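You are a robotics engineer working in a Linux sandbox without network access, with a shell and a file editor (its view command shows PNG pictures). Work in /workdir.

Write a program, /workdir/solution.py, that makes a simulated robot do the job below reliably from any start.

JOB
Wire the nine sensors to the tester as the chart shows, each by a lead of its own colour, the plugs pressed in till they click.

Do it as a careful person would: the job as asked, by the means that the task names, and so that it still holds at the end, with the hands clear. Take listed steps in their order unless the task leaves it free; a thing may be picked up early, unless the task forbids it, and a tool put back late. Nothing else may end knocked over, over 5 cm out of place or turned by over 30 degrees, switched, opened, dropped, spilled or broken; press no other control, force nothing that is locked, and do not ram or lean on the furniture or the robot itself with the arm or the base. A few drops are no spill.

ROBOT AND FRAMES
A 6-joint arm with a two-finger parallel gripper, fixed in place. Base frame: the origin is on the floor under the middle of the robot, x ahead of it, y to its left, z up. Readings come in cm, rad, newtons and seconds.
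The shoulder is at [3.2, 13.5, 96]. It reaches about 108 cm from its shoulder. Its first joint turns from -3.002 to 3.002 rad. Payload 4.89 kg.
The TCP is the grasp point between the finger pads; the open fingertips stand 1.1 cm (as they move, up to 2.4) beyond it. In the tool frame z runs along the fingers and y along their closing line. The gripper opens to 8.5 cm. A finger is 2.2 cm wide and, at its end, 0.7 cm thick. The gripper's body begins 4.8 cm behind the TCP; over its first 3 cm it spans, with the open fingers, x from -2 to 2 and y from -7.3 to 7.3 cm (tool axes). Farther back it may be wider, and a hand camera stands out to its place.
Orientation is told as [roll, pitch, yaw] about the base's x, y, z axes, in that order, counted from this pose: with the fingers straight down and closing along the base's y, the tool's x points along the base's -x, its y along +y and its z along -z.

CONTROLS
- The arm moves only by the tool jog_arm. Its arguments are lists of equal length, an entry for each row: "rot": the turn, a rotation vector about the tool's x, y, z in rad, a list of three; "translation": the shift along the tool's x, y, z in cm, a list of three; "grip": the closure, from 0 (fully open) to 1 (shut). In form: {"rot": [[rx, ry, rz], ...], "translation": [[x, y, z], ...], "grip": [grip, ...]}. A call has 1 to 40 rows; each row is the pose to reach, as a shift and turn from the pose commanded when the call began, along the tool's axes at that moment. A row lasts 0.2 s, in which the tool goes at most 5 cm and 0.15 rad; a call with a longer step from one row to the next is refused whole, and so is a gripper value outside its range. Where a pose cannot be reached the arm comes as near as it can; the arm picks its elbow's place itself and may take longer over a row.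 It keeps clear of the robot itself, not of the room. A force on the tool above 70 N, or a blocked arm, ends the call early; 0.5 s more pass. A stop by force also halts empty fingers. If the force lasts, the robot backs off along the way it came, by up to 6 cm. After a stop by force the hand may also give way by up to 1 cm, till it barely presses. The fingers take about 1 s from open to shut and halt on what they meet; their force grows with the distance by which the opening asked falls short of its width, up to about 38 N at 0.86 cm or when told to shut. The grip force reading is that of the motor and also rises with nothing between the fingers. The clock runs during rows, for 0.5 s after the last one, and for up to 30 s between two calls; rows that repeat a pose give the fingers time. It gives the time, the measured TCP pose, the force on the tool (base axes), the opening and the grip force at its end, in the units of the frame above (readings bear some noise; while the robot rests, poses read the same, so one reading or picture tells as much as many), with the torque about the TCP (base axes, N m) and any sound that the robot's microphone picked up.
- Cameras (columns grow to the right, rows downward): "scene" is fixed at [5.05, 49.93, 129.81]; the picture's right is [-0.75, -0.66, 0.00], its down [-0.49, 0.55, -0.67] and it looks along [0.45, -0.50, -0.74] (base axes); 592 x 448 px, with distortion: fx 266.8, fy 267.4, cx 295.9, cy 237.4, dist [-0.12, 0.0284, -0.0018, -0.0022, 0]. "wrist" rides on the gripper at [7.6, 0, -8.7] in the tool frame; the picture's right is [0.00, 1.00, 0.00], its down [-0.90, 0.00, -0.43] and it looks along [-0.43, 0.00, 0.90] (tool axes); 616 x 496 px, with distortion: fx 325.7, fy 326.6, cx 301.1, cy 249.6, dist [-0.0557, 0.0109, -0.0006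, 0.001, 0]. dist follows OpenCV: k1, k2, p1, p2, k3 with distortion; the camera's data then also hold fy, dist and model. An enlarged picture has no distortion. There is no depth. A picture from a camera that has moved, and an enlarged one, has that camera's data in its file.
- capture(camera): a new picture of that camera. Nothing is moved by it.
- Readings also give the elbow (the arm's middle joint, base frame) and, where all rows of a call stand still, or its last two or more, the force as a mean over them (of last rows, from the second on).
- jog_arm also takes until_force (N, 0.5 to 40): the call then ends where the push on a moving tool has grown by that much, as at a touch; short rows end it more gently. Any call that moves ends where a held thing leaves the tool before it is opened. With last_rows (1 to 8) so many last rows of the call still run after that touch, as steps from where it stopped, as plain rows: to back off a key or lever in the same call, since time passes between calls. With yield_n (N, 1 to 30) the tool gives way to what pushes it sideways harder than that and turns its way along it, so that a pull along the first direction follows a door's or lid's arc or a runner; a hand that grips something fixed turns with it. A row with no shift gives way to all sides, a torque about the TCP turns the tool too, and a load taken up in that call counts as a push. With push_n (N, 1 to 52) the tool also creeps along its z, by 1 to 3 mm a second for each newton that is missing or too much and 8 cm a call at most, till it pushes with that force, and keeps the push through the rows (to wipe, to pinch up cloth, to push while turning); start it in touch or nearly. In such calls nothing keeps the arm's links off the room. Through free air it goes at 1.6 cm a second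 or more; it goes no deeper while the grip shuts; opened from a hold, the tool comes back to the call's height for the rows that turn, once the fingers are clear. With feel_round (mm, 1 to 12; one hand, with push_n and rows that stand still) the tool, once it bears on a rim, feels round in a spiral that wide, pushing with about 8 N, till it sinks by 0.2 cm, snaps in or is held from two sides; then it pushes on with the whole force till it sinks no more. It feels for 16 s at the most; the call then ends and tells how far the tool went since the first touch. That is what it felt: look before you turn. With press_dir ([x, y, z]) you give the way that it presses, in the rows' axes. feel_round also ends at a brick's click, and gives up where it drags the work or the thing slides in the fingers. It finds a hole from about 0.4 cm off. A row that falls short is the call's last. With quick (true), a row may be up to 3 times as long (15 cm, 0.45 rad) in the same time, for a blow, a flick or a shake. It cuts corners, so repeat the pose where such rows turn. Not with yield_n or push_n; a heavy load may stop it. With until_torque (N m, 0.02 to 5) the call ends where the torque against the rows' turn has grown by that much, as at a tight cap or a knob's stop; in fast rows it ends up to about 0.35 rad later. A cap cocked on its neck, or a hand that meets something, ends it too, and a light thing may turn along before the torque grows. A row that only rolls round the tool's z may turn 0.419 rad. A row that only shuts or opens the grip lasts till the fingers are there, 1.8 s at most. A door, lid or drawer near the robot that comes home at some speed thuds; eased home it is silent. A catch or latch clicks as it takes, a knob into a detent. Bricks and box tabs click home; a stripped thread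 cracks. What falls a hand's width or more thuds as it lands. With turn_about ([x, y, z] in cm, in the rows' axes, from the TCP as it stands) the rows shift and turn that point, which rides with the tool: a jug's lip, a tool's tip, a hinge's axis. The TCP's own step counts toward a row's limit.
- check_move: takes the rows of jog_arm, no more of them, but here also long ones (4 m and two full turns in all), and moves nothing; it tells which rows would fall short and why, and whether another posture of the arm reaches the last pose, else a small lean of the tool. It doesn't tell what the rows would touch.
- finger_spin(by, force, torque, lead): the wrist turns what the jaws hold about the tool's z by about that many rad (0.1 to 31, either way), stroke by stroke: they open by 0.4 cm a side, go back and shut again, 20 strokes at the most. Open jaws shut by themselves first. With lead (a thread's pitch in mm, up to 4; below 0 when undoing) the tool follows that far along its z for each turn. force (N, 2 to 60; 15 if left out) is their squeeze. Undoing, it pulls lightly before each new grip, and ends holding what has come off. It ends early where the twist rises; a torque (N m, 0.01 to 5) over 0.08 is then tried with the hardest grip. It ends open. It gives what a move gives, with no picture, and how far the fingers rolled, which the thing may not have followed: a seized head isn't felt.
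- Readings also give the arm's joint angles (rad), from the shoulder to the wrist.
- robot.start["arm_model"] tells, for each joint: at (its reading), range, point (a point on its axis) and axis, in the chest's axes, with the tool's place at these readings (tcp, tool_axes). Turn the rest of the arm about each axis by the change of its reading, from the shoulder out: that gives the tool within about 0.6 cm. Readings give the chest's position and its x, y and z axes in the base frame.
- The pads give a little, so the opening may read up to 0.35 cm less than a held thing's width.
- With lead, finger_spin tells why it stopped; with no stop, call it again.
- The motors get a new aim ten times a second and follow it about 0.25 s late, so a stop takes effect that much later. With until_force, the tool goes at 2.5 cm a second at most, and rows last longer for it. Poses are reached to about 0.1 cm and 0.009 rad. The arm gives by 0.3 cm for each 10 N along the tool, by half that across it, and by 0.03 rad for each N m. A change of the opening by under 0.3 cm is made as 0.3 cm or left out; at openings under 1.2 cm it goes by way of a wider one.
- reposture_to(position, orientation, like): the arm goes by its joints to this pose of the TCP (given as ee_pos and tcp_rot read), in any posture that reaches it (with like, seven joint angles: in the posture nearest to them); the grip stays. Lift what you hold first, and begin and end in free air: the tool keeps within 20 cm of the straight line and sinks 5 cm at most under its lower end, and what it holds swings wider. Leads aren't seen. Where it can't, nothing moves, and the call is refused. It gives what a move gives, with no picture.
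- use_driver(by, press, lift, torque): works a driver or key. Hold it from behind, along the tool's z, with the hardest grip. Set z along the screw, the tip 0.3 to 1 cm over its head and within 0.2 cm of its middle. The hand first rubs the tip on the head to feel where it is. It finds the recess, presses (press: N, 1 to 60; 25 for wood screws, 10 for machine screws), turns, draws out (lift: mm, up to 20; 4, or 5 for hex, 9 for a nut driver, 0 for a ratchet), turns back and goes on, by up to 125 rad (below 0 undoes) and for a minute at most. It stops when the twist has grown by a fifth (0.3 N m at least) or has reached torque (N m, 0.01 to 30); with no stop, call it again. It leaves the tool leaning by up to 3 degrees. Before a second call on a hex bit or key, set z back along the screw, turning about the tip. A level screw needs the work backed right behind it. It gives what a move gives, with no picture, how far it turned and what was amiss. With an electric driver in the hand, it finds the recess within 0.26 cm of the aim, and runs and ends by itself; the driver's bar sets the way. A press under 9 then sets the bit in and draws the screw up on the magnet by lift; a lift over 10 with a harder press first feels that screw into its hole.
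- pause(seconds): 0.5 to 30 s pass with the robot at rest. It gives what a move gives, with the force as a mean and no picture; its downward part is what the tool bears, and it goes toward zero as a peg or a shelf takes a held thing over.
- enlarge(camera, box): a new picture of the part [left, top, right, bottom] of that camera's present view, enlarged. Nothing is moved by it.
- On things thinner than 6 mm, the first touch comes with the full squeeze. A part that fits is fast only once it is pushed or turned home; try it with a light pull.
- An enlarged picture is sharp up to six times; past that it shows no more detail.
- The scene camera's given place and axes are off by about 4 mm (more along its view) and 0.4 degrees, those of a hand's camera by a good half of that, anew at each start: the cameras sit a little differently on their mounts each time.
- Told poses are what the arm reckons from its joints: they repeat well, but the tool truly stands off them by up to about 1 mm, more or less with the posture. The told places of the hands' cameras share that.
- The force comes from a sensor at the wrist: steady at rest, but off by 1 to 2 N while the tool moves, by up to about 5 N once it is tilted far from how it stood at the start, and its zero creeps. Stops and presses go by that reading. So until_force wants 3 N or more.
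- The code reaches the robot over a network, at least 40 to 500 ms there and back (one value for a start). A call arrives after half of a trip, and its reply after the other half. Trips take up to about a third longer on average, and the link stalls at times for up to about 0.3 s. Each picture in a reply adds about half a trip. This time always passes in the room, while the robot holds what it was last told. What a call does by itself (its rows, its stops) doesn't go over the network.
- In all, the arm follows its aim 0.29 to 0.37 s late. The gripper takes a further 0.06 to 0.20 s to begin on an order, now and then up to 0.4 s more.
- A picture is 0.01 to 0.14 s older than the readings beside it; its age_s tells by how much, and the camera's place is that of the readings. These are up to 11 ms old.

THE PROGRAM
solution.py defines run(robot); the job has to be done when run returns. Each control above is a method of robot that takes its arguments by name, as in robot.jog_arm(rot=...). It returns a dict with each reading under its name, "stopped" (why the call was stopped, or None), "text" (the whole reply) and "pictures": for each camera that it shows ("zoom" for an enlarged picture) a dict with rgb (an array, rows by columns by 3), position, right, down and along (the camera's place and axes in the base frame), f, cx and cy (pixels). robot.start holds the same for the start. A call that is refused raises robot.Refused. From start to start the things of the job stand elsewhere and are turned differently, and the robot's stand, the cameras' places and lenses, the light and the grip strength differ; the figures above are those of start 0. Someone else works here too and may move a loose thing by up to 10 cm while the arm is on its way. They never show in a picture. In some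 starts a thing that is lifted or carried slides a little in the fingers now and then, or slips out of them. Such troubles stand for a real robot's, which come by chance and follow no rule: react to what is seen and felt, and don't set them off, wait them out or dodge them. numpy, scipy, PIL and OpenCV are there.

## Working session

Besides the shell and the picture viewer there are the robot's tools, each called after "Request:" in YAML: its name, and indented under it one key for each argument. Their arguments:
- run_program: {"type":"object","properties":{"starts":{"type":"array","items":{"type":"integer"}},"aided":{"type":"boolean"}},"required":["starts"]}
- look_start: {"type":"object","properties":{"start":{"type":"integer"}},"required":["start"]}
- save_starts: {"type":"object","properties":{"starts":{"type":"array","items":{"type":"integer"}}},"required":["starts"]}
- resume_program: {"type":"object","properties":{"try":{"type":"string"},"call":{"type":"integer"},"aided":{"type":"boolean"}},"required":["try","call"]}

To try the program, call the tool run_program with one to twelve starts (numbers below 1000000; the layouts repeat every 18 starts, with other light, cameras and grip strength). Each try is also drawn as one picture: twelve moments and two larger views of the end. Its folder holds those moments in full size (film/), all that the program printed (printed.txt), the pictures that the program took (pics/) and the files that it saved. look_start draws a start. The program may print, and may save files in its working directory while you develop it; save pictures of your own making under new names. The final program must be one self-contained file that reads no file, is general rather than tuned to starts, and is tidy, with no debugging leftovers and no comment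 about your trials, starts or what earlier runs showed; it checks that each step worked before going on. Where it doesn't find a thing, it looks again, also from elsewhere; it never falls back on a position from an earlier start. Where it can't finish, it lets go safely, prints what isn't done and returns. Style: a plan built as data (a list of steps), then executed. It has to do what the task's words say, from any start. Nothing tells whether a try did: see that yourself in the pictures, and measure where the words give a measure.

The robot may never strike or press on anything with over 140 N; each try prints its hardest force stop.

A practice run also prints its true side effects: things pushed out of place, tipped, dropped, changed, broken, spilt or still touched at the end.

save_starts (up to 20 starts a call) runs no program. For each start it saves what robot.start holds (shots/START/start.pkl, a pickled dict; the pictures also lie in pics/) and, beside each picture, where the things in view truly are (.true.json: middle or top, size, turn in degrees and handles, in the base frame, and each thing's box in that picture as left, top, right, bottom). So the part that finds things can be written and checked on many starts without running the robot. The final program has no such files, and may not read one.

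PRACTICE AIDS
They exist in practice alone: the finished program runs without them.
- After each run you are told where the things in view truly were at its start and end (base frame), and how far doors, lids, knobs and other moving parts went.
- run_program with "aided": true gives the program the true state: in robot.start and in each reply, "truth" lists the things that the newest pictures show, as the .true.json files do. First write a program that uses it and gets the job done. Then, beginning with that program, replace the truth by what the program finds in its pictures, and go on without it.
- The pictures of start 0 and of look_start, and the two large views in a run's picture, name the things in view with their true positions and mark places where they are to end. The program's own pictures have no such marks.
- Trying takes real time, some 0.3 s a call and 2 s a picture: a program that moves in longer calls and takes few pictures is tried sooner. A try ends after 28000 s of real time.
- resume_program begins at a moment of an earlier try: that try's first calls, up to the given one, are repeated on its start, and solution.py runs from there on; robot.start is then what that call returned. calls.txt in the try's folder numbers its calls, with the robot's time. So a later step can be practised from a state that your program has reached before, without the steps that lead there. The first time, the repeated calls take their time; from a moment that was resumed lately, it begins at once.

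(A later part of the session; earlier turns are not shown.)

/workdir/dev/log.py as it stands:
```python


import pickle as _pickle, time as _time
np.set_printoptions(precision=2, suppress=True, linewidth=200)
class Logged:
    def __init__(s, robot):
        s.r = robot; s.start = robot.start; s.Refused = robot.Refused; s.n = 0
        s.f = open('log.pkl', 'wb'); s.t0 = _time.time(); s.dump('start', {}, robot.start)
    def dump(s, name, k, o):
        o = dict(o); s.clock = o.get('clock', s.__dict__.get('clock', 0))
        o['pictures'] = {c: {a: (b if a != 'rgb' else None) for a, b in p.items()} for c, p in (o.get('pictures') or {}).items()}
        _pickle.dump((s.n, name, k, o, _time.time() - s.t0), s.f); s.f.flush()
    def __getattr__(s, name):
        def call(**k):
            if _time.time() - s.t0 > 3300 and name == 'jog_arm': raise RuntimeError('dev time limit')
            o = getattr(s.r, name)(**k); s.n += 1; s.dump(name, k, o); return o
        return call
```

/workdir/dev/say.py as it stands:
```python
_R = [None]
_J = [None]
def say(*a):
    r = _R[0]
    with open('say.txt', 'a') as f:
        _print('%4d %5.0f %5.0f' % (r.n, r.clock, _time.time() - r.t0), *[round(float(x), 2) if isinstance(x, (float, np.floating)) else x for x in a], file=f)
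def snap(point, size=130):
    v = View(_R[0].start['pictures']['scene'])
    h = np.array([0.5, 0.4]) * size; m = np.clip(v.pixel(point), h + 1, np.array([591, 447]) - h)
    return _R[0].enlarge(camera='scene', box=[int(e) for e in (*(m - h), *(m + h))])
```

```bash
cd /workdir; python3 dev/brief.py runs/016_start* | cut -c1-700
```

```text
== runs/016_start0
[18] 2-D c1: P60 h60 -.5* y-105/-124 M<45>(21 -2 t-20) P50 h53 y113 -.6*
[67] 7-C c-1: P55 h54 -.5* y105/124 M<94>(21 -2 t-19 d24 r-0) P60/m0.6,0.9 h58 y-116 -.8*
[116] 8-E c-1: P60 h60 -.6* y105/124 M<143>(21 -2 t-19 d17 r0) P50 P50 P50/m0.7,0.9 h54 y-94/2 -.5*
[169] 5-F c1: P60 h59 -.4>-.6* y-105/-124 M<197>(21 -2 t-20) P50 h52 y99/1 -.7*
[219] 1-B c1: P60 h60 -.6* y-105/-124 M<246>(19 1 t28 d31 r-1) P60/m0.6,0.9 h58 y-118/1 -.6*
[268] 4-A c1: P60 h60 -.7* y-105/-124 M<295>(21 -1 t-20) P50 h54 y-109 -.5*
[317] 3-G c1: P60 h60 -.5* y-90/-124 M<344>(21 -2 t-15) P50 h52 y93 -.4*
[366] 9-H c-1: P15/c5 h15 P60 P60 h70 -.7* y105/124 M<411>(21 -1 t-14) P50 h50 y88/2 -.5*
[435] 6-J c1: P-30/c6 h-30 P60 P60 h60 -.6>-.8>-.8>-.8 h- -.6* y-90/-124 M<488>(21 -0 t-9) P50 h49 y86 -.5* D9 D7 D7 D4 D4 D3 D3 D3 D3 D3 D3 D3 <530>RESEAT ('tester', 3) h58 -.6* <545>RESEAT ('tester', 4) h60 -.5* <560>RESEAT ('tester', 1) h- h- -.3>-.5* <578>PRINT All nine sensors are wired.  end ['578', '1547', '2474']
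== runs/016_start10
[18] 7-C c-1: P60 h60 -.7* y105/128 M<45>(21 -2 t15 d32 r-5) P60/m0.7,0.9 h55 y-123 -.6*
[67] 2-D c-1: P60 h60 -.6* y105/124 M<94>(21 -1 t-17 d18 r-3) P50 P50 P60/m0.7,0.9 h52 y128 -.6*
[120] 8-E c-1: P60 h60 -.5* y105/124 M<147>(21 -3 t-41) P50 h49 y116/2 *
[168] 5-F c-1C: P60 h60 -.6* y105/124 M<195>(6 -3 t16 d53 r-2) !<195>get_at_the_plug M<203>(6 -3 t15 d53 r-2) !<203>get_at_the_plug <209>UNPLUGGED h62 -.3* y105/116 M<229>(5 2 t83 d49 r-6) P50/m0.7,0.9 h50 y114 -.5*
[253] 3-G c-1: P60 h59 -.6* y105/124 M<280>(21 -1 t-24) P50/m0.7,0.9 h50 y108 -.5*
[302] 9-H c-1: P60 h60 -.3* y105/124 M<329>(21 -1 t-15) P50 h51 y103/2 -.5*
[351] 6-J c1: P60 h60 -.5* y-90/-124 M<378>(21 -2 t-14) P50 h50 y101 -.5*
[400] 1-B c1: P60 h59 -.8* y-105/-124 M<427>(21 -1 t-19 d13 r-0) P50 P50 h53 y-126/1 -.5*
[451] 4-A c-1: P0/c5 h-0 P55 P60 h66 -.7>-.9>-1.6 h70 -.8>-.9>-1.2>-1.2 h74 !<498>slid_in_the_fingers
[519] 4-A c-1: P60 h59 -.3>-.9>-1.5 h62 -.6>-.9>-1.1>-1.1 h66 !<548>slid_in_the_fingers
[567] 4-A c-1: P60 h61 -.6>-.9>-1.6 h65 !<588>slid_in_the_fingers
[607] 4-A c-1: P60/c2/m0.6,0.9 h65 -.7* y90/124 M<634>(15 -1 t50) P-15/c6/m0.7,0.9 h-16 P45/m0.5,0.5 <651>MISS [-0.05 -0.01 0.02] 0.0 !<651>hold_of_the_plug M<661>(16 1 t57 d-0 r-13) P0/c5/m0.7,0.9 h-0
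!! File "solution.py", line 1631, in call
!! if _time.time() - s.t0 > 3300 and name == 'jog_arm': raise RuntimeError('dev time limit')
!! RuntimeError: dev time limit  end ['672', '2010', '3300']
== runs/016_start17
[18] 8-E c-1: P60 h59 -.6* y105/124 M<45>(21 -2 t11 d29 r-2) P55/m0.6,0.9 h46 y-124 -.5*
[67] 5-F c-1: P60 h59 h63 -.8>-.8>-.8>-.8 h- -.8>-.8>-.8>-.8 h- -.8>-.8>-.8>-.8 h- -1.3>-1.7 h49 -.4>-1.0>-1.0>-1.0 h- -.7>-1.1>-1.1>-1.1 !<126>plug_did_not_click
[145] 5-F c1: P60 h60 * y105/116 M<171>(15 -3 t-18 d-13 r6) !<171>get_at_the_plug M<179>(15 -3 t-18) !<179>get_at_the_plug <185>UNPLUGGED h61 * y-105/-132 M<204>(15 2 t40) P15/c5/m0.7,0.8 P15/c5/m0.7,0.8 h4 P45/m0.7,0.9 P50/m0.6,0.9 h35 P45/m0.6,0.9 P50/m0.6,0.9 h36 !<241>badly_in_the_fingers M<256>(21 2 t4 d-15 r20) P50/m0.6,0.9 h34 P45/m0.7,0.9 P45/m0.6,0.9 h31 P45/m0.6,0.9 P50/m0.5,0.9 h35 !<291>badly_in_the_fingers <304>UNPLUGGED h60 * y105/132 M<323>(15 -3 t-14 d-11 r21) P0/c5/m0.5,0.9 h-14 P45/m0.6,0.6 P45/m0.7,0.9 P50 h38 y114/1 !<350>slid_in_the_fingers M<365>(19 2 t55 d1 r-33) P15/c5/m0.6,0.9 h14 !<380>not_where_it_was <384>PRINT Wiring 5-F: it did not work in several attempts.
[392] 3-G c-1: P60 h60 -.7* y105/128 M<419>(20 -4 t-19) P45 h45 y116 -.5*
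[441] 9-H c-1: P60 h59 -.5* y105/124 M<468>(21 -1 t-17) P50 h52 y118/1 -.5*
[490] 6-J c-1: P60 h60 -.3* y105/124 M<517>(20 -1 t21 d35 r-9) P55/m0.7,0.9 h51 y116 -.9*
[539] 2-D c1: P60 h59 -.6* y-105/-116 M<566>(21 -2 t-27 d14 r0) P50 P50 h55 y-127/2 *
[589] 7-C c-1: P60 h59 -.3>-1.0>-1.0>-1.0 h65 -.7>-.9* y90/128 <625>UNJOINED [-11.67 9.9 -6.06] m- <635>UNJOINED [-11.67 9.88 -6. ] m- m- !<643>plug_was_not_found <651>UNJOINED [-11.67 9.9 -6. ] m- <661>UNJOINED [-11.67 9.9 -6.09] m- m- !<669>plug_was_not_found <675>UNPLUGGED h56 h- -.8>-.9>-.9>-.9 h- -.8>-.9>-.9>-.9 h- -.8>-.9>-.9>-.9 h58 -.2>-.2 h- -.3>-.2 h58 -.1>-.1 !<723>plug_did_not_click
[744] 7-C c1: P60 h59 -.3>-.9
!! File "solution.py", line 1631, in call
!! if _time.time() - s.t0 > 3300 and name == 'jog_arm': raise RuntimeError('dev time limit')
!! RuntimeError: dev time limit  end ['762', '2004', '3313']
== runs/016_start9
[18] 2-D c-1C: P60 h60 -.6* y-105/-124 M<45>(3 -0 t-129 d74 r16) !<45>get_at_the_plug M<53>(3 -0 t-128 d74 r-3) !<53>get_at_the_plug <59>UNPLUGGED h56 -.6* y-105/-132 M<79>(3 -0 t-137 d73 r-3) !<79>get_at_the_plug M<87>(-0 -1 t88 d85 r-5) !<87>get_at_the_plug <93>UNPLUGGED h60 -.6* y-105/-116 M<113>(1 0 t163 d21 r35) !<113>get_at_the_plug M<121>(1 1 t161 d16 r31) !<121>get_at_the_plug <127>UNPLUGGED h64 -.6>-.9* y-105/-124 m- <156>UNJOINED [-13.56 30.9 -5.83] <158>UNJOINED [-17.52 31.18 -5.83] m- m- !<166>plug_was_not_found <168>PRINT Wiring 2-D: it did not work in several attempts.
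[178] 7-C c-1: P60 h60 h53 * y105/124 M<204>(16 -3 t-3 d23 r32) P50/m0.6,0.9 h47 y-108 h43 -.5*
[226] 8-E c-1: P60 h60 -.6* y105/124 M<253>(21 -1 t-19 d17 r2) P50/m0.7,0.9 h53 y-116 -.6*
[275] 1-B c1: P60 h60 -.8* y-105/-124 M<302>(20 -1 t-20 d14 r1) P50 P50 h56 y-111/2 -.5*
[326] 4-A c-1: P60/c2 h60 h45 -.1>-1.7 h- -1.3>-1.7 h- -1.3>-1.5 h- -1.2>-1.8 h- -1.3>-1.7 h- -1.3>-1.6 !<375>plug_did_not_click
[394] 4-A c1: P60 h59 -.3* y105/116 M<421>(14 4 t-3) P50/c3 h49 y-101 *
[442] 5-F c-1: P60 h59 -.7>-.9>-1.8 h- -1.1>-1.6 h- -1.0>-1.0>-2.0 h- -1.3>-2.0 h- -1.3>-2.0 h- -1.2>-1.9 !<493>plug_did_not_click
[512] 5-F c1: P60 h59 -.7* y105/116 M<539>(15 -3 t-40) !<539>get_at_the_plug M<547>(15 -3 t-40) !<547>get_at_the_plug <553>UNPLUGGED h57 -.7>-.8>-1.6 h- -1.1>-1.5 h61 !<573>slid_in_the_fingers
[594] 5-F c-1: P60 h59 -.7* y105/124 M<621>(15 -6 t-23) !<621>get_at_the_plug M<629>(15 -6 t-23) !<629>get_at_the_plug <635>UNPLUGGED h62 -.7>-.9>-1.6 h67 !<649>slid_in_the_fingers <662>PRINT Wiring 5-F: it did not work in several attempts.
[670] 3-G c1: P60 h60 -.4>-.8* R y-90/-124 M<699>(21 1 t-13 d16 r-1) P50/m0.7,0.8 h65 y116 -.6*
!! File "solution.py", line 1631, in call
!! if _time.time() - s.t0 > 3300 and name == 'jog_arm': raise RuntimeError('dev time limit')
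!! RuntimeError: dev time limit  end ['719', '1931', '3302']
```

```bash
cd /workdir && wc -l src/* dev/* && cat dev/build.sh && ls runs | tail -20
```

```text
   74 src/a_head.py
  112 src/b_view.py
  121 src/c_rack.py
   61 src/d_chart.py
  283 src/e_plugs.py
  134 src/f_arm.py
  193 src/g_cell.py
  188 src/h_choose.py
  428 src/i_job.py
   22 src/j_run.py
   44 dev/base.py
   31 dev/brief.py
    1 dev/build.sh
   24 dev/cam.py
   76 dev/env.py
   29 dev/exp1.py
   42 dev/lint.py
   17 dev/log.py
   42 dev/mock.py
   15 dev/mont.py
   10 dev/say.py
   12 dev/tail.py
   16 dev/tail_check.py
    7 dev/tail_survey.py
 1982 total
cd /workdir; cat src/*.py dev/log.py dev/say.py dev/${1:-tail}.py > solution.py; python3 dev/lint.py
012_start16
012_start17
012_start4
012_start5
012_start6
012_start9
013_start0
013_start10
013_start11
013_start17
014_start0
014_start1
015_start0
015_start10
015_start17
015_start9
016_start0
016_start10
016_start17
016_start9
```

```bash
cd /workdir && cat src/i_job.py src/j_run.py
```

```text
# ---------------------------------------------------------------- the job

ZONES = ((13, 31), (-9, 32), (-12, 0), (-9, -32), (13, -31))     # parts of the bench, behind and left of the sensors
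RACK_ZONES = ((4, 11), (4, -11))
ATTEMPTS = 7


@dataclass
class Wire:
    """A line of the chart, with the lead that was taken for it and the lane that its free plug was laid on."""
    sensor: int
    socket: int
    lead: Lead | None = None
    lane: np.ndarray | None = None

    @property
    def colour(self):
        return ROW_COLOURS["sensor"][self.sensor]

    @property
    def ends(self):
        return [("sensor", self.sensor), ("tester", self.socket)]

    def __str__(self):
        return f"{ROW_LABELS['sensor'][self.sensor]}-{ROW_LABELS['tester'][self.socket]}"


class Job:
    def __init__(self, robot):
        self.arm = Arm(robot)
        self.bench = None
        self.held = None          # the plug between the fingers, in the tool's frame
        self.disturbed = []       # where leads were taken up or laid down since the map was last brought up to date
        self.eye_offsets = []     # where the camera saw sockets, from where they were expected

    # Moving

    def go(self, *goals, **options):
        arrived = self.arm.move(*goals, **options)
        self.check_grip()
        if not arrived:
            say("  STOP", self.arm.force, self.arm.reading["stopped"] and self.arm.reading["stopped"][:60], self.arm.pose[0], np.degrees(self.arm.reading["tcp_rot"]).round())
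            raise Trouble("something is in the way")

    def feel(self, *goals):
        """Go slowly, and give up if the hand or its lead catches on something."""
        self.go(*goals, until_force=7)

    def travel(self, goal):
        way = self.bench.route(self.arm.aim, goal, max(self.arm.opening, self.arm.width))
        (self.feel if self.held else self.go)(*way)

    def check_grip(self):
        if self.held and self.arm.width < 1.1:
            self.held = None
            self.disturbed.append(self.arm.pose[0])
            raise Trouble("the plug slipped out of the fingers")

    def withdraw(self):
        """Open the fingers and take the hand up, working it free if a cable hooks it."""
        arm = self.arm
        self.held = None
        arm.set_opening(GRASP_OPENING)
        position, axes = backed(arm.aim, 4)
        if position[2] > BENCH_Z + 30:
            return
        arm.move((position, axes), until_force=6)
        ahead = np.cross(UP, axes[:, 1])
        for attempt, (forth, aside) in enumerate(((0, 0), (0, 0), (3, 0), (0, 3), (0, -3), (-3, 0), (6, 0), (0, 0))):
            low = self.bench.within_reach((position + forth * ahead + aside * axes[:, 1] + UP, axes))
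            arm.move(low, self.bench.within_reach(raised(low, 12)), until_force=5 if attempt < 7 else 30)
            if not arm.reading["stopped"]:
                return
            say("  RETREAT stop", attempt, arm.force)
        raise Trouble("the hand is caught")

    def let_go(self):
        """Lower what the hand holds till it rests on something, and take the hand away."""
        if self.held:
            self.disturbed.append(self.arm.aim[0])
            self.arm.move(raised(self.arm.aim, BENCH_Z + 2 - self.arm.aim[0][2]), until_force=6)
        self.withdraw()

    # Looking

    def view_of(self, target, distance, yaw, pitch=0.1):
        """A picture of a place, from the asked side or else from where the arm can go."""
        poses = [viewpoint(target, distance + more, y, p) for more in (0, 6, 12) for y in (yaw, yaw_of(target))
                 for p in (pitch, pitch - 0.2, pitch - 0.4, pitch - 0.6, pitch - 0.8)]
        pose = next((p for p in poses if self.bench.clearance(p, self.arm.opening, arches=True) > 2), None)
        if pose is None:
            raise Trouble("there is no place to look from")
        self.travel(pose)
        return self.arm.look()

    def find_rack(self):
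        """Look from above, first where the scene camera suggests, till both rows of sockets are in view."""
        arm = self.arm
        places = [70 * heading(bearing) + BENCH_Z * UP for bearing in (0, 0.4, 0.8, 0.2, -0.4, -0.8, -0.2)]
        centre = work_centre(View(arm.robot.start["pictures"]["scene"]))
        if centre is not None:
            places = [turn(swing * UP) @ centre for swing in (0, 0.15, -0.15)] + places
        for place in places:
            place = min(np.linalg.norm(place[:2]), 78) * heading(yaw_of(place)) + (BENCH_Z + 7) * UP
            arm.move(viewpoint(place, 42, yaw_of(place), 0))
            view = arm.look()
            rows = find_rows(view)
            if len(rows) == 2 and np.linalg.norm(rows["sensor"].local(rows["tester"].middle)[:2] - [10.5, 0]) < 5:
                return view, rows
        raise Trouble("the sensors and the tester were not found")

    def survey(self):
        """Measure the sockets, read the chart and map the loose leads."""
        arm = self.arm
        view, rows = self.find_rack()
        views, row = [view], rows["sensor"]
        back, left, _ = row.axes.T
        for swivel in (0, 0.25, -0.25, 0.5):
            for target, distance, yaw, pitch in ((row.middle + 3 * back - 6 * left, 29, -1.0, 0.0),
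                                                 (row.middle + 3 * back + 6 * left, 29, 1.0, 0.0),
                                                 (row.middle + 22 * back + 5 * UP, 42, 0.0, -0.6)):
                arm.move(viewpoint(target, distance + 8 * abs(swivel), row.yaw + yaw + swivel, pitch))
                views.append(arm.look())
            try:
                sheet = views[-1]
                self.bench = Bench(arm.linkage, rows, read_chart(sheet, rows["tester"]))
                views += [self.view_of(self.bench.place(*zone, 0), 44, row.yaw, 0.0) for zone in ZONES]
                rows, arm.mount = adjust(views, rows)
                self.bench = Bench(arm.linkage, rows, read_chart(sheet, rows["tester"]))
            except Trouble as trouble:
                print(f"Looking again: {trouble}.")
                continue
            for view in views[:1] + views[-len(ZONES):]:
                self.bench.update(view)
            return
        raise Trouble("the sockets and the chart could not be measured")

    def look_over(self, place):
        """Bring the map up to date around a place."""
        back, left, _ = self.bench.frame.local(place)
        target = self.bench.place(np.clip(back, -12, 13 if abs(left) > 20 else -8), left, 0)
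        self.bench.update(self.view_of(target, 38, self.bench.frame.yaw))

    def measure(self, colour, place, yaw, pitch=0.4, top=2.0):
        """The loose plugs of a colour around a place and up to a height above the bench, seen from two sides."""
        target = np.array([*place[:2], BENCH_Z + top / 2])
        views = [self.view_of(target, 31, yaw + swivel, pitch) for swivel in (0.5, -0.5)]
        return plugs_in_space(views, colour, BENCH_Z + np.arange(0.7, top, 0.4), np.arange(0, min(top / 2, 1.6), 0.25),
                              lambda at: (self.bench.distance(at) > 0.4) & (np.linalg.norm(at - target, axis=1) < 16))

    def find_lead(self, wire):
        """Choose a loose lead for a wire, searching the bench and the rack if the map has none."""
        bench = self.bench
        while self.disturbed:
            self.look_over(self.disturbed.pop())
        searches = [(zone, False) for zone in ZONES] + [(zone, True) for zone in ZONES + RACK_ZONES]
        while (lead := choose_lead(bench, wire.sensor)[1]) is None:
            if not searches:
                raise Trouble("no lead of that colour can be got at")
            zone, closely = searches.pop(0)
            place = bench.place(*zone, 0)
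            if closely:
                bench.loose += self.measure(wire.colour, place, yaw_of(place), -0.4, 11)
            else:
                self.look_over(place)
        return lead

    def find_free_plug(self, wire):
        """The other plug of the lead that is in a wire's sensor."""
        bench = self.bench
        anchor, socket = map(bench.socket, wire.ends)
        lanes = [wire.lane] + [heading(bench.frame.yaw + angle) for angle in (2.2, -2.2)]
        searches = [(anchor + 19 * lane, yaw_of(-lane)) for lane in lanes]
        searches.insert(0 if wire.lead.coiled else 1, (anchor, bench.frame.yaw, -0.6, 11))
        for place, *viewing in searches + [((anchor + socket) / 2, bench.frame.yaw, -0.2, 11)]:
            plugs = self.measure(wire.colour, place, *viewing)
            for plug in sorted(plugs, key=lambda plug: np.linalg.norm(plug.centre - place) + 20 * bench.mapped(plug)):
                if np.linalg.norm(plug.tail - anchor) < CABLE:
                    middle = bench.place(-3, bench.frame.local(anchor + (plug.centre - anchor) / 2)[1], 0)
                    if joined(self.view_of(middle, 42, bench.frame.yaw), plug, seated_plug(wire.colour, anchor)):
                        return plug
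                    say("  UNJOINED", bench.frame.local(plug.centre))
        raise Trouble("the lead's free plug was not found")

    def inspect(self):
        """Measure how the plug sits in the fingers. Gives the picture, and whether it showed the plug clearly."""
        arm = self.arm
        view = arm.look_closely(arm.pose[0] + arm.pose[1] @ [-0.4, 0, 2.6])
        seen = gripped_plug(view, arm.pose, self.held, np.pi / 4 * (arm.width > 1.6))
        self.held = seen or self.held
        return view, seen is not None

    # Handling

    def close_on(self, plug):
        """Shut the fingers on a plug. Tells whether they met it."""
        self.arm.set_opening(0.0)
        self.held = plug.seen_from(self.arm.pose) if 1.15 < self.arm.width < 2.1 else None
        return self.held is not None

    def pick(self, plug, wished_lean):
        """Grasp a loose plug, after a last look from close by, and lift it a little."""
        arm, bench = self.arm, self.bench
        arm.opening = GRASP_OPENING
        for _ in range(3):
            grasp = choose_grasp(bench, plug, wished_lean)
            if grasp is None:
                raise Trouble("the hand cannot get at the plug")
            near = grasp.pose(plug, 2)
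            if np.linalg.norm(arm.aim[0] - near[0]) > 4 or np.linalg.norm(turn_between(arm.aim[1], near[1])) > 0.6:
                self.travel(bench.within_reach(raised(near, 6)))
            self.feel(near)
            seen = plug_up_close(arm.look_closely(plug.centre), plug)
            if seen is None:
                raise Trouble("the plug is not where it was")
            say("pick", np.degrees(grasp.lean), grasp.cost, np.linalg.norm(seen.tip - plug.tip), bench.frame.local(seen.centre), seen.way)
            settled, plug = np.linalg.norm([seen.tip - plug.tip, seen.tail - plug.tail]) < 0.8, seen
            if settled:
                break
        pose = grasp.pose(plug)
        arm.move(grasp.pose(plug, 1.6), pose, until_force=6)
        if np.linalg.norm(arm.pose[0] - pose[0]) > 0.6 or not self.close_on(plug):
            say("  MISS", arm.pose[0] - pose[0], arm.width)
            raise Trouble("the fingers did not get hold of the plug")
        self.feel(grasp.pose(plug, 2))

    def take(self, wire, plug, wished_lean):
        """Get a grip on a loose plug with which it can be pressed in, setting it down in between if need be."""
        for attempt in range(3):
            if attempt:
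                plug = self.set_down(wire)
            self.pick(plug, wished_lean)
            _, clear = self.inspect()
            if self.held.fit_to_press and (clear or attempt == 2):
                return
        raise Trouble("the plug sits badly in the fingers")

    def hoist(self, place):
        """Lift the held lead off the place where it lies till it hangs free in front of the sensors."""
        arm, bench = self.arm, self.bench
        yaw = arm.linkage.angles(arm.aim)[0]
        back, left, _ = bench.frame.local(place)
        front = bench.place(-11, left, 0)
        # A lead that lies among the sockets has to come straight up, or its plug wedges between them.
        routes = [(bench.place(4, np.clip(left + aside, -20, 20), 0), HANG + 20) for aside in (0, 10, -10)]
        if back < -3 or abs(left) > 23:
            routes.insert(0, (place if back > -11 and abs(left) > 23 else front, HANG + 5))
        for over, height in routes:
            try:
                self.feel(bench.within_reach(raised(arm.aim, 5)),
                          *(hanging_pose(bench, self.held, at, height, yaw) for at in (over, front)))
                return
            except Trouble:
                if self.held is None:
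                    raise
                self.feel(raised(arm.aim, -8))
        raise Trouble("the lead is caught")

    def trail(self, touchdown, toward, height, yaw):
        """Set the hanging plug down and draw the lead out from there, coming down to a height."""
        def hanging(place, level):
            return hanging_pose(self.bench, self.held, place, level, yaw)

        self.go(hanging(touchdown, HANG + 5), eased=True)
        self.arm.look()
        self.go(hanging(touchdown, HANG + 1), hanging(touchdown + (toward - touchdown) / 4, HANG - 4),
                hanging(toward, height), step=2, eased=True)

    def under_cable(self):
        """Roughly where the held lead lies or hangs."""
        arm = self.arm
        return self.held.carried(arm.pose).centre + (LOOP + 1) * heading(arm.linkage.angles(arm.aim)[0])

    def set_down(self, wire):
        """Lay the held plug where it is easy to grasp, and give it as it lies there."""
        arm, bench = self.arm, self.bench
        if wire.ends[0] in bench.seated:
            way = -unit(wire.lane - 0.15 * bench.frame.axes[:, 0])
            place = bench.socket(wire.ends[0]) - 21 * way
        else:
            self.hoist(self.under_cable())
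            place, way = choose_spot(bench, self.under_cable())
            self.disturbed.append(place)
            self.trail(place + 22 * way, place + (LOOP + 2) * way, 14, yaw_of(way))
        plug = level_plug(wire.colour, [*place[:2], BENCH_Z + HALF_BODY[0]], -way)
        axes = tool_axes(yaw_of(way), np.clip(self.held.lean, -0.6, 0.85))
        pose = plug.centre - axes @ self.held.centre, axes
        self.travel(raised(pose, 3))
        arm.move(raised(pose, 0.3), until_force=7)
        self.withdraw()
        return plug

    def push_home(self, mouth):
        """Push the held plug down into the socket under it. Tells whether it clicked."""
        arm = self.arm
        arm.clicked = False
        flush = arm.aim[0] + mouth - self.held.carried(arm.pose).tip, arm.aim[1]
        # The first push only feels for the hole; a harder one follows where the pin has gone in that deep.
        for beyond, force, entered in ((0.3, 10, -np.inf), (1.2, 35, 0.0), (2.0, 35, 0.4), (2.5, 35, 0.5)):
            depth = (mouth - self.held.carried(arm.pose).tip)[2]
            if entered < depth < PIN + 0.35 and not arm.clicked:
                arm.move(raised(flush, min(-depth, 0.3)), raised(flush, -PIN - beyond), step=0.25, until_force=force)
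                say("  push", beyond, self.held.carried(arm.pose).tip - mouth, arm.force, arm.clicked)
        self.go(raised(flush, -PIN if arm.clicked else 1.2), step=1)
        return arm.clicked

    def press(self, end, yaw):
        """Bring the held plug down on a socket, press it in till it clicks, and let go."""
        arm, bench = self.arm, self.bench
        socket, frame = bench.socket(end), turn(yaw * UP)
        self.inspect()
        self.feel(*(upright_pose(self.held, socket + height * UP, yaw) for height in (5, 1.2)))
        for miss in ((0, 0), (0, 0), (0.2, 0), (-0.2, 0), (0, 0.2), (0, -0.2)):
            view, _ = self.inspect()
            if not self.held.fit_to_press:
                raise Trouble("the plug has slid in the fingers")
            pixel = eye_pixel(view, socket, end[0], self.held.colour)
            if pixel is not None:
                self.eye_offsets.append((view.at_height(pixel, socket[2]) - socket) @ frame)
            mouth = socket + frame @ (np.median(self.eye_offsets[-3:] or [np.zeros(3)], 0) + [*miss, 0])
            arm.move(upright_pose(self.held, mouth + 0.5 * UP, yaw), until_force=10)
            if self.push_home(mouth):
                bench.seated[end] = yaw
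                self.withdraw()
                return
            snap(socket)
        raise Trouble("the plug did not click")

    def unplug(self, end):
        """Pull the plug out of a socket. Tells whether there was one."""
        arm, bench = self.arm, self.bench
        socket, held = bench.socket(end), plug_in_hand(ROW_COLOURS[end[0]][end[1]], 1.05)
        others = copy.copy(bench)
        others.seated = {other: yaw for other, yaw in bench.seated.items() if other != end}
        pose = upright_pose(held, socket - PIN * UP, choose_yaw(others, held, socket, bench.seated[end])[1])
        behind = backed(pose, 4)
        arm.opening = GRASP_OPENING
        self.travel(bench.within_reach(raised(behind, 12)))
        self.feel(behind, pose)
        if self.close_on(held.carried(pose)):
            arm.move(raised(pose, 3), step=0.3)
            self.check_grip()
        del bench.seated[end]
        return self.held is not None

    # Steps

    def plug_sensor(self, wire, place):
        """Lift the held lead off a place, lay its free plug on a lane and press the held one into the sensor."""
        bench = self.bench
        socket = bench.socket(wire.ends[0])
        _, wire.lane = choose_lane(bench, wire.sensor, wire.lead)
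        alongside = bench.frame.yaw + np.copysign(ALONGSIDE, wire.lane @ bench.frame.axes[:, 1])
        self.hoist(place)
        self.disturbed.append(socket + 20 * wire.lane)
        self.trail(socket + 28 * wire.lane, socket + 12 * wire.lane, 15, alongside)
        self.press(wire.ends[0], yaw := choose_yaw(bench, self.held, socket, alongside)[1])
        say("  yaw", np.degrees(yaw - bench.frame.yaw), "lane", np.degrees(wrap(yaw_of(wire.lane) - bench.frame.yaw)))

    def plug_tester(self, wire):
        """Bring the free plug of the sensor's lead over the sensors and press it into the tester."""
        arm, bench = self.arm, self.bench
        anchor, socket = map(bench.socket, wire.ends)
        plug = self.find_free_plug(wire)
        lane, side = wire.lane, np.sign(wire.lane @ bench.frame.axes[:, 1])
        say("  MATE along", (plug.centre - anchor) @ lane, "front", (plug.centre - anchor) @ np.cross(UP, lane) * side, "turn", side * np.degrees(wrap(yaw_of(plug.way) - yaw_of(lane))), "dip", np.degrees(np.arcsin(-plug.way[2])), "roll", np.degrees(np.arcsin(plug.axes[2, 1])))
        self.take(wire, plug, 50)
        _, yaw = choose_yaw(bench, self.held, socket, yaw_of(anchor - socket))
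        say("  yaw", np.degrees(yaw - bench.frame.yaw), "cost", _)
        halfway = np.array([*(anchor + arm.aim[0])[:2] / 2, socket[2] + 13])
        self.feel(raised(arm.aim, 2), upright_pose(self.held, halfway, (arm.linkage.angles(arm.aim)[0] + yaw) / 2),
                  bench.within_reach(upright_pose(self.held, socket + 13 * UP, yaw)))
        self.press(wire.ends[1], yaw)

    def connect(self, wire):
        """Wire one sensor to its socket, from whatever state its lead is in."""
        bench, misses = self.bench, 0
        sensor, socket = wire.ends
        for _ in range(ATTEMPTS):
            try:
                seated = [end for end in wire.ends if end in bench.seated]
                if (seated == [socket] or (seated == [sensor] and misses >= 2)) and self.unplug(seated[0]):
                    misses = 0
                    say("UNPLUGGED")
                    self.plug_sensor(wire, self.under_cable())
                if sensor not in bench.seated:
                    misses = 0
                    wire.lead = self.find_lead(wire)
                    say("WIRE", wire, "curl", wire.lead.curl, wire.lead.coiled)
                    self.disturbed.append(wire.lead.plug.centre)
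                    bench.take(wire.lead)
                    self.take(wire, wire.lead.plug, 60)
                    self.plug_sensor(wire, self.under_cable())
                if socket not in bench.seated:
                    misses += 1
                    self.plug_tester(wire)
                return
            except Trouble as trouble:
                say("TROUBLE", trouble)
                snap(self.arm.pose[0])
                bench.mishaps += self.disturbed[-1:]
                try:
                    if self.held:
                        self.set_down(wire)
                except Trouble as further:
                    say("TROUBLE", further)
                self.let_go()
        raise Trouble("it did not work in several attempts")

    def check(self):
        """Look whether every plug still stands in its socket; seat those anew that are not seen to."""
        bench = self.bench
        doubtful = list(bench.seated)
        for swivel, pitch, left in itertools.product((0, 0.5, -0.5), (-0.7, -0.4), (9, -9)):
            if doubtful or swivel == 0:
                view = self.view_of(bench.place(5, left, 9), 30, bench.frame.yaw + swivel, pitch)
                doubtful = [end for end in doubtful
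                            if not stands(view, seated_plug(ROW_COLOURS[end[0]][end[1]], bench.socket(end)))]
                say("DOUBT", len(doubtful))
        for end in doubtful:
            say("RESEAT", end)
            if self.unplug(end):
                self.press(end, self.arm.linkage.angles(self.arm.aim)[0])
            self.let_go()

    def park(self):
        self.let_go()
        self.travel((self.bench.place(-18, 0, 32), tool_axes(self.bench.frame.yaw)))


def run(robot):
    job = Job(robot)
    try:
        job.survey()
    except Trouble as trouble:
        print(f"Nothing is wired: {trouble}.")
        return

    wires = [Wire(sensor, job.bench.chart.wiring[sensor]) for sensor in choose_order(job.bench)]
    wiring = [(f"Wiring {wire}", job.connect, wire) for wire in wires]
    # The second round of wiring only makes good what failed or what the check found loose.
    plan = [*wiring, ("Checking the plugs", job.check), *wiring, ("Parking", job.park)]
    for name, action, *arguments in plan:
        try:
            action(*arguments)
        except Trouble as trouble:
            print(f"{name}: {trouble}.")

    undone = [str(wire) for wire in wires if not all(end in job.bench.seated for end in wire.ends)]
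    print(f"Not wired: {', '.join(undone)}." if undone else "All nine sensors are wired.")
```

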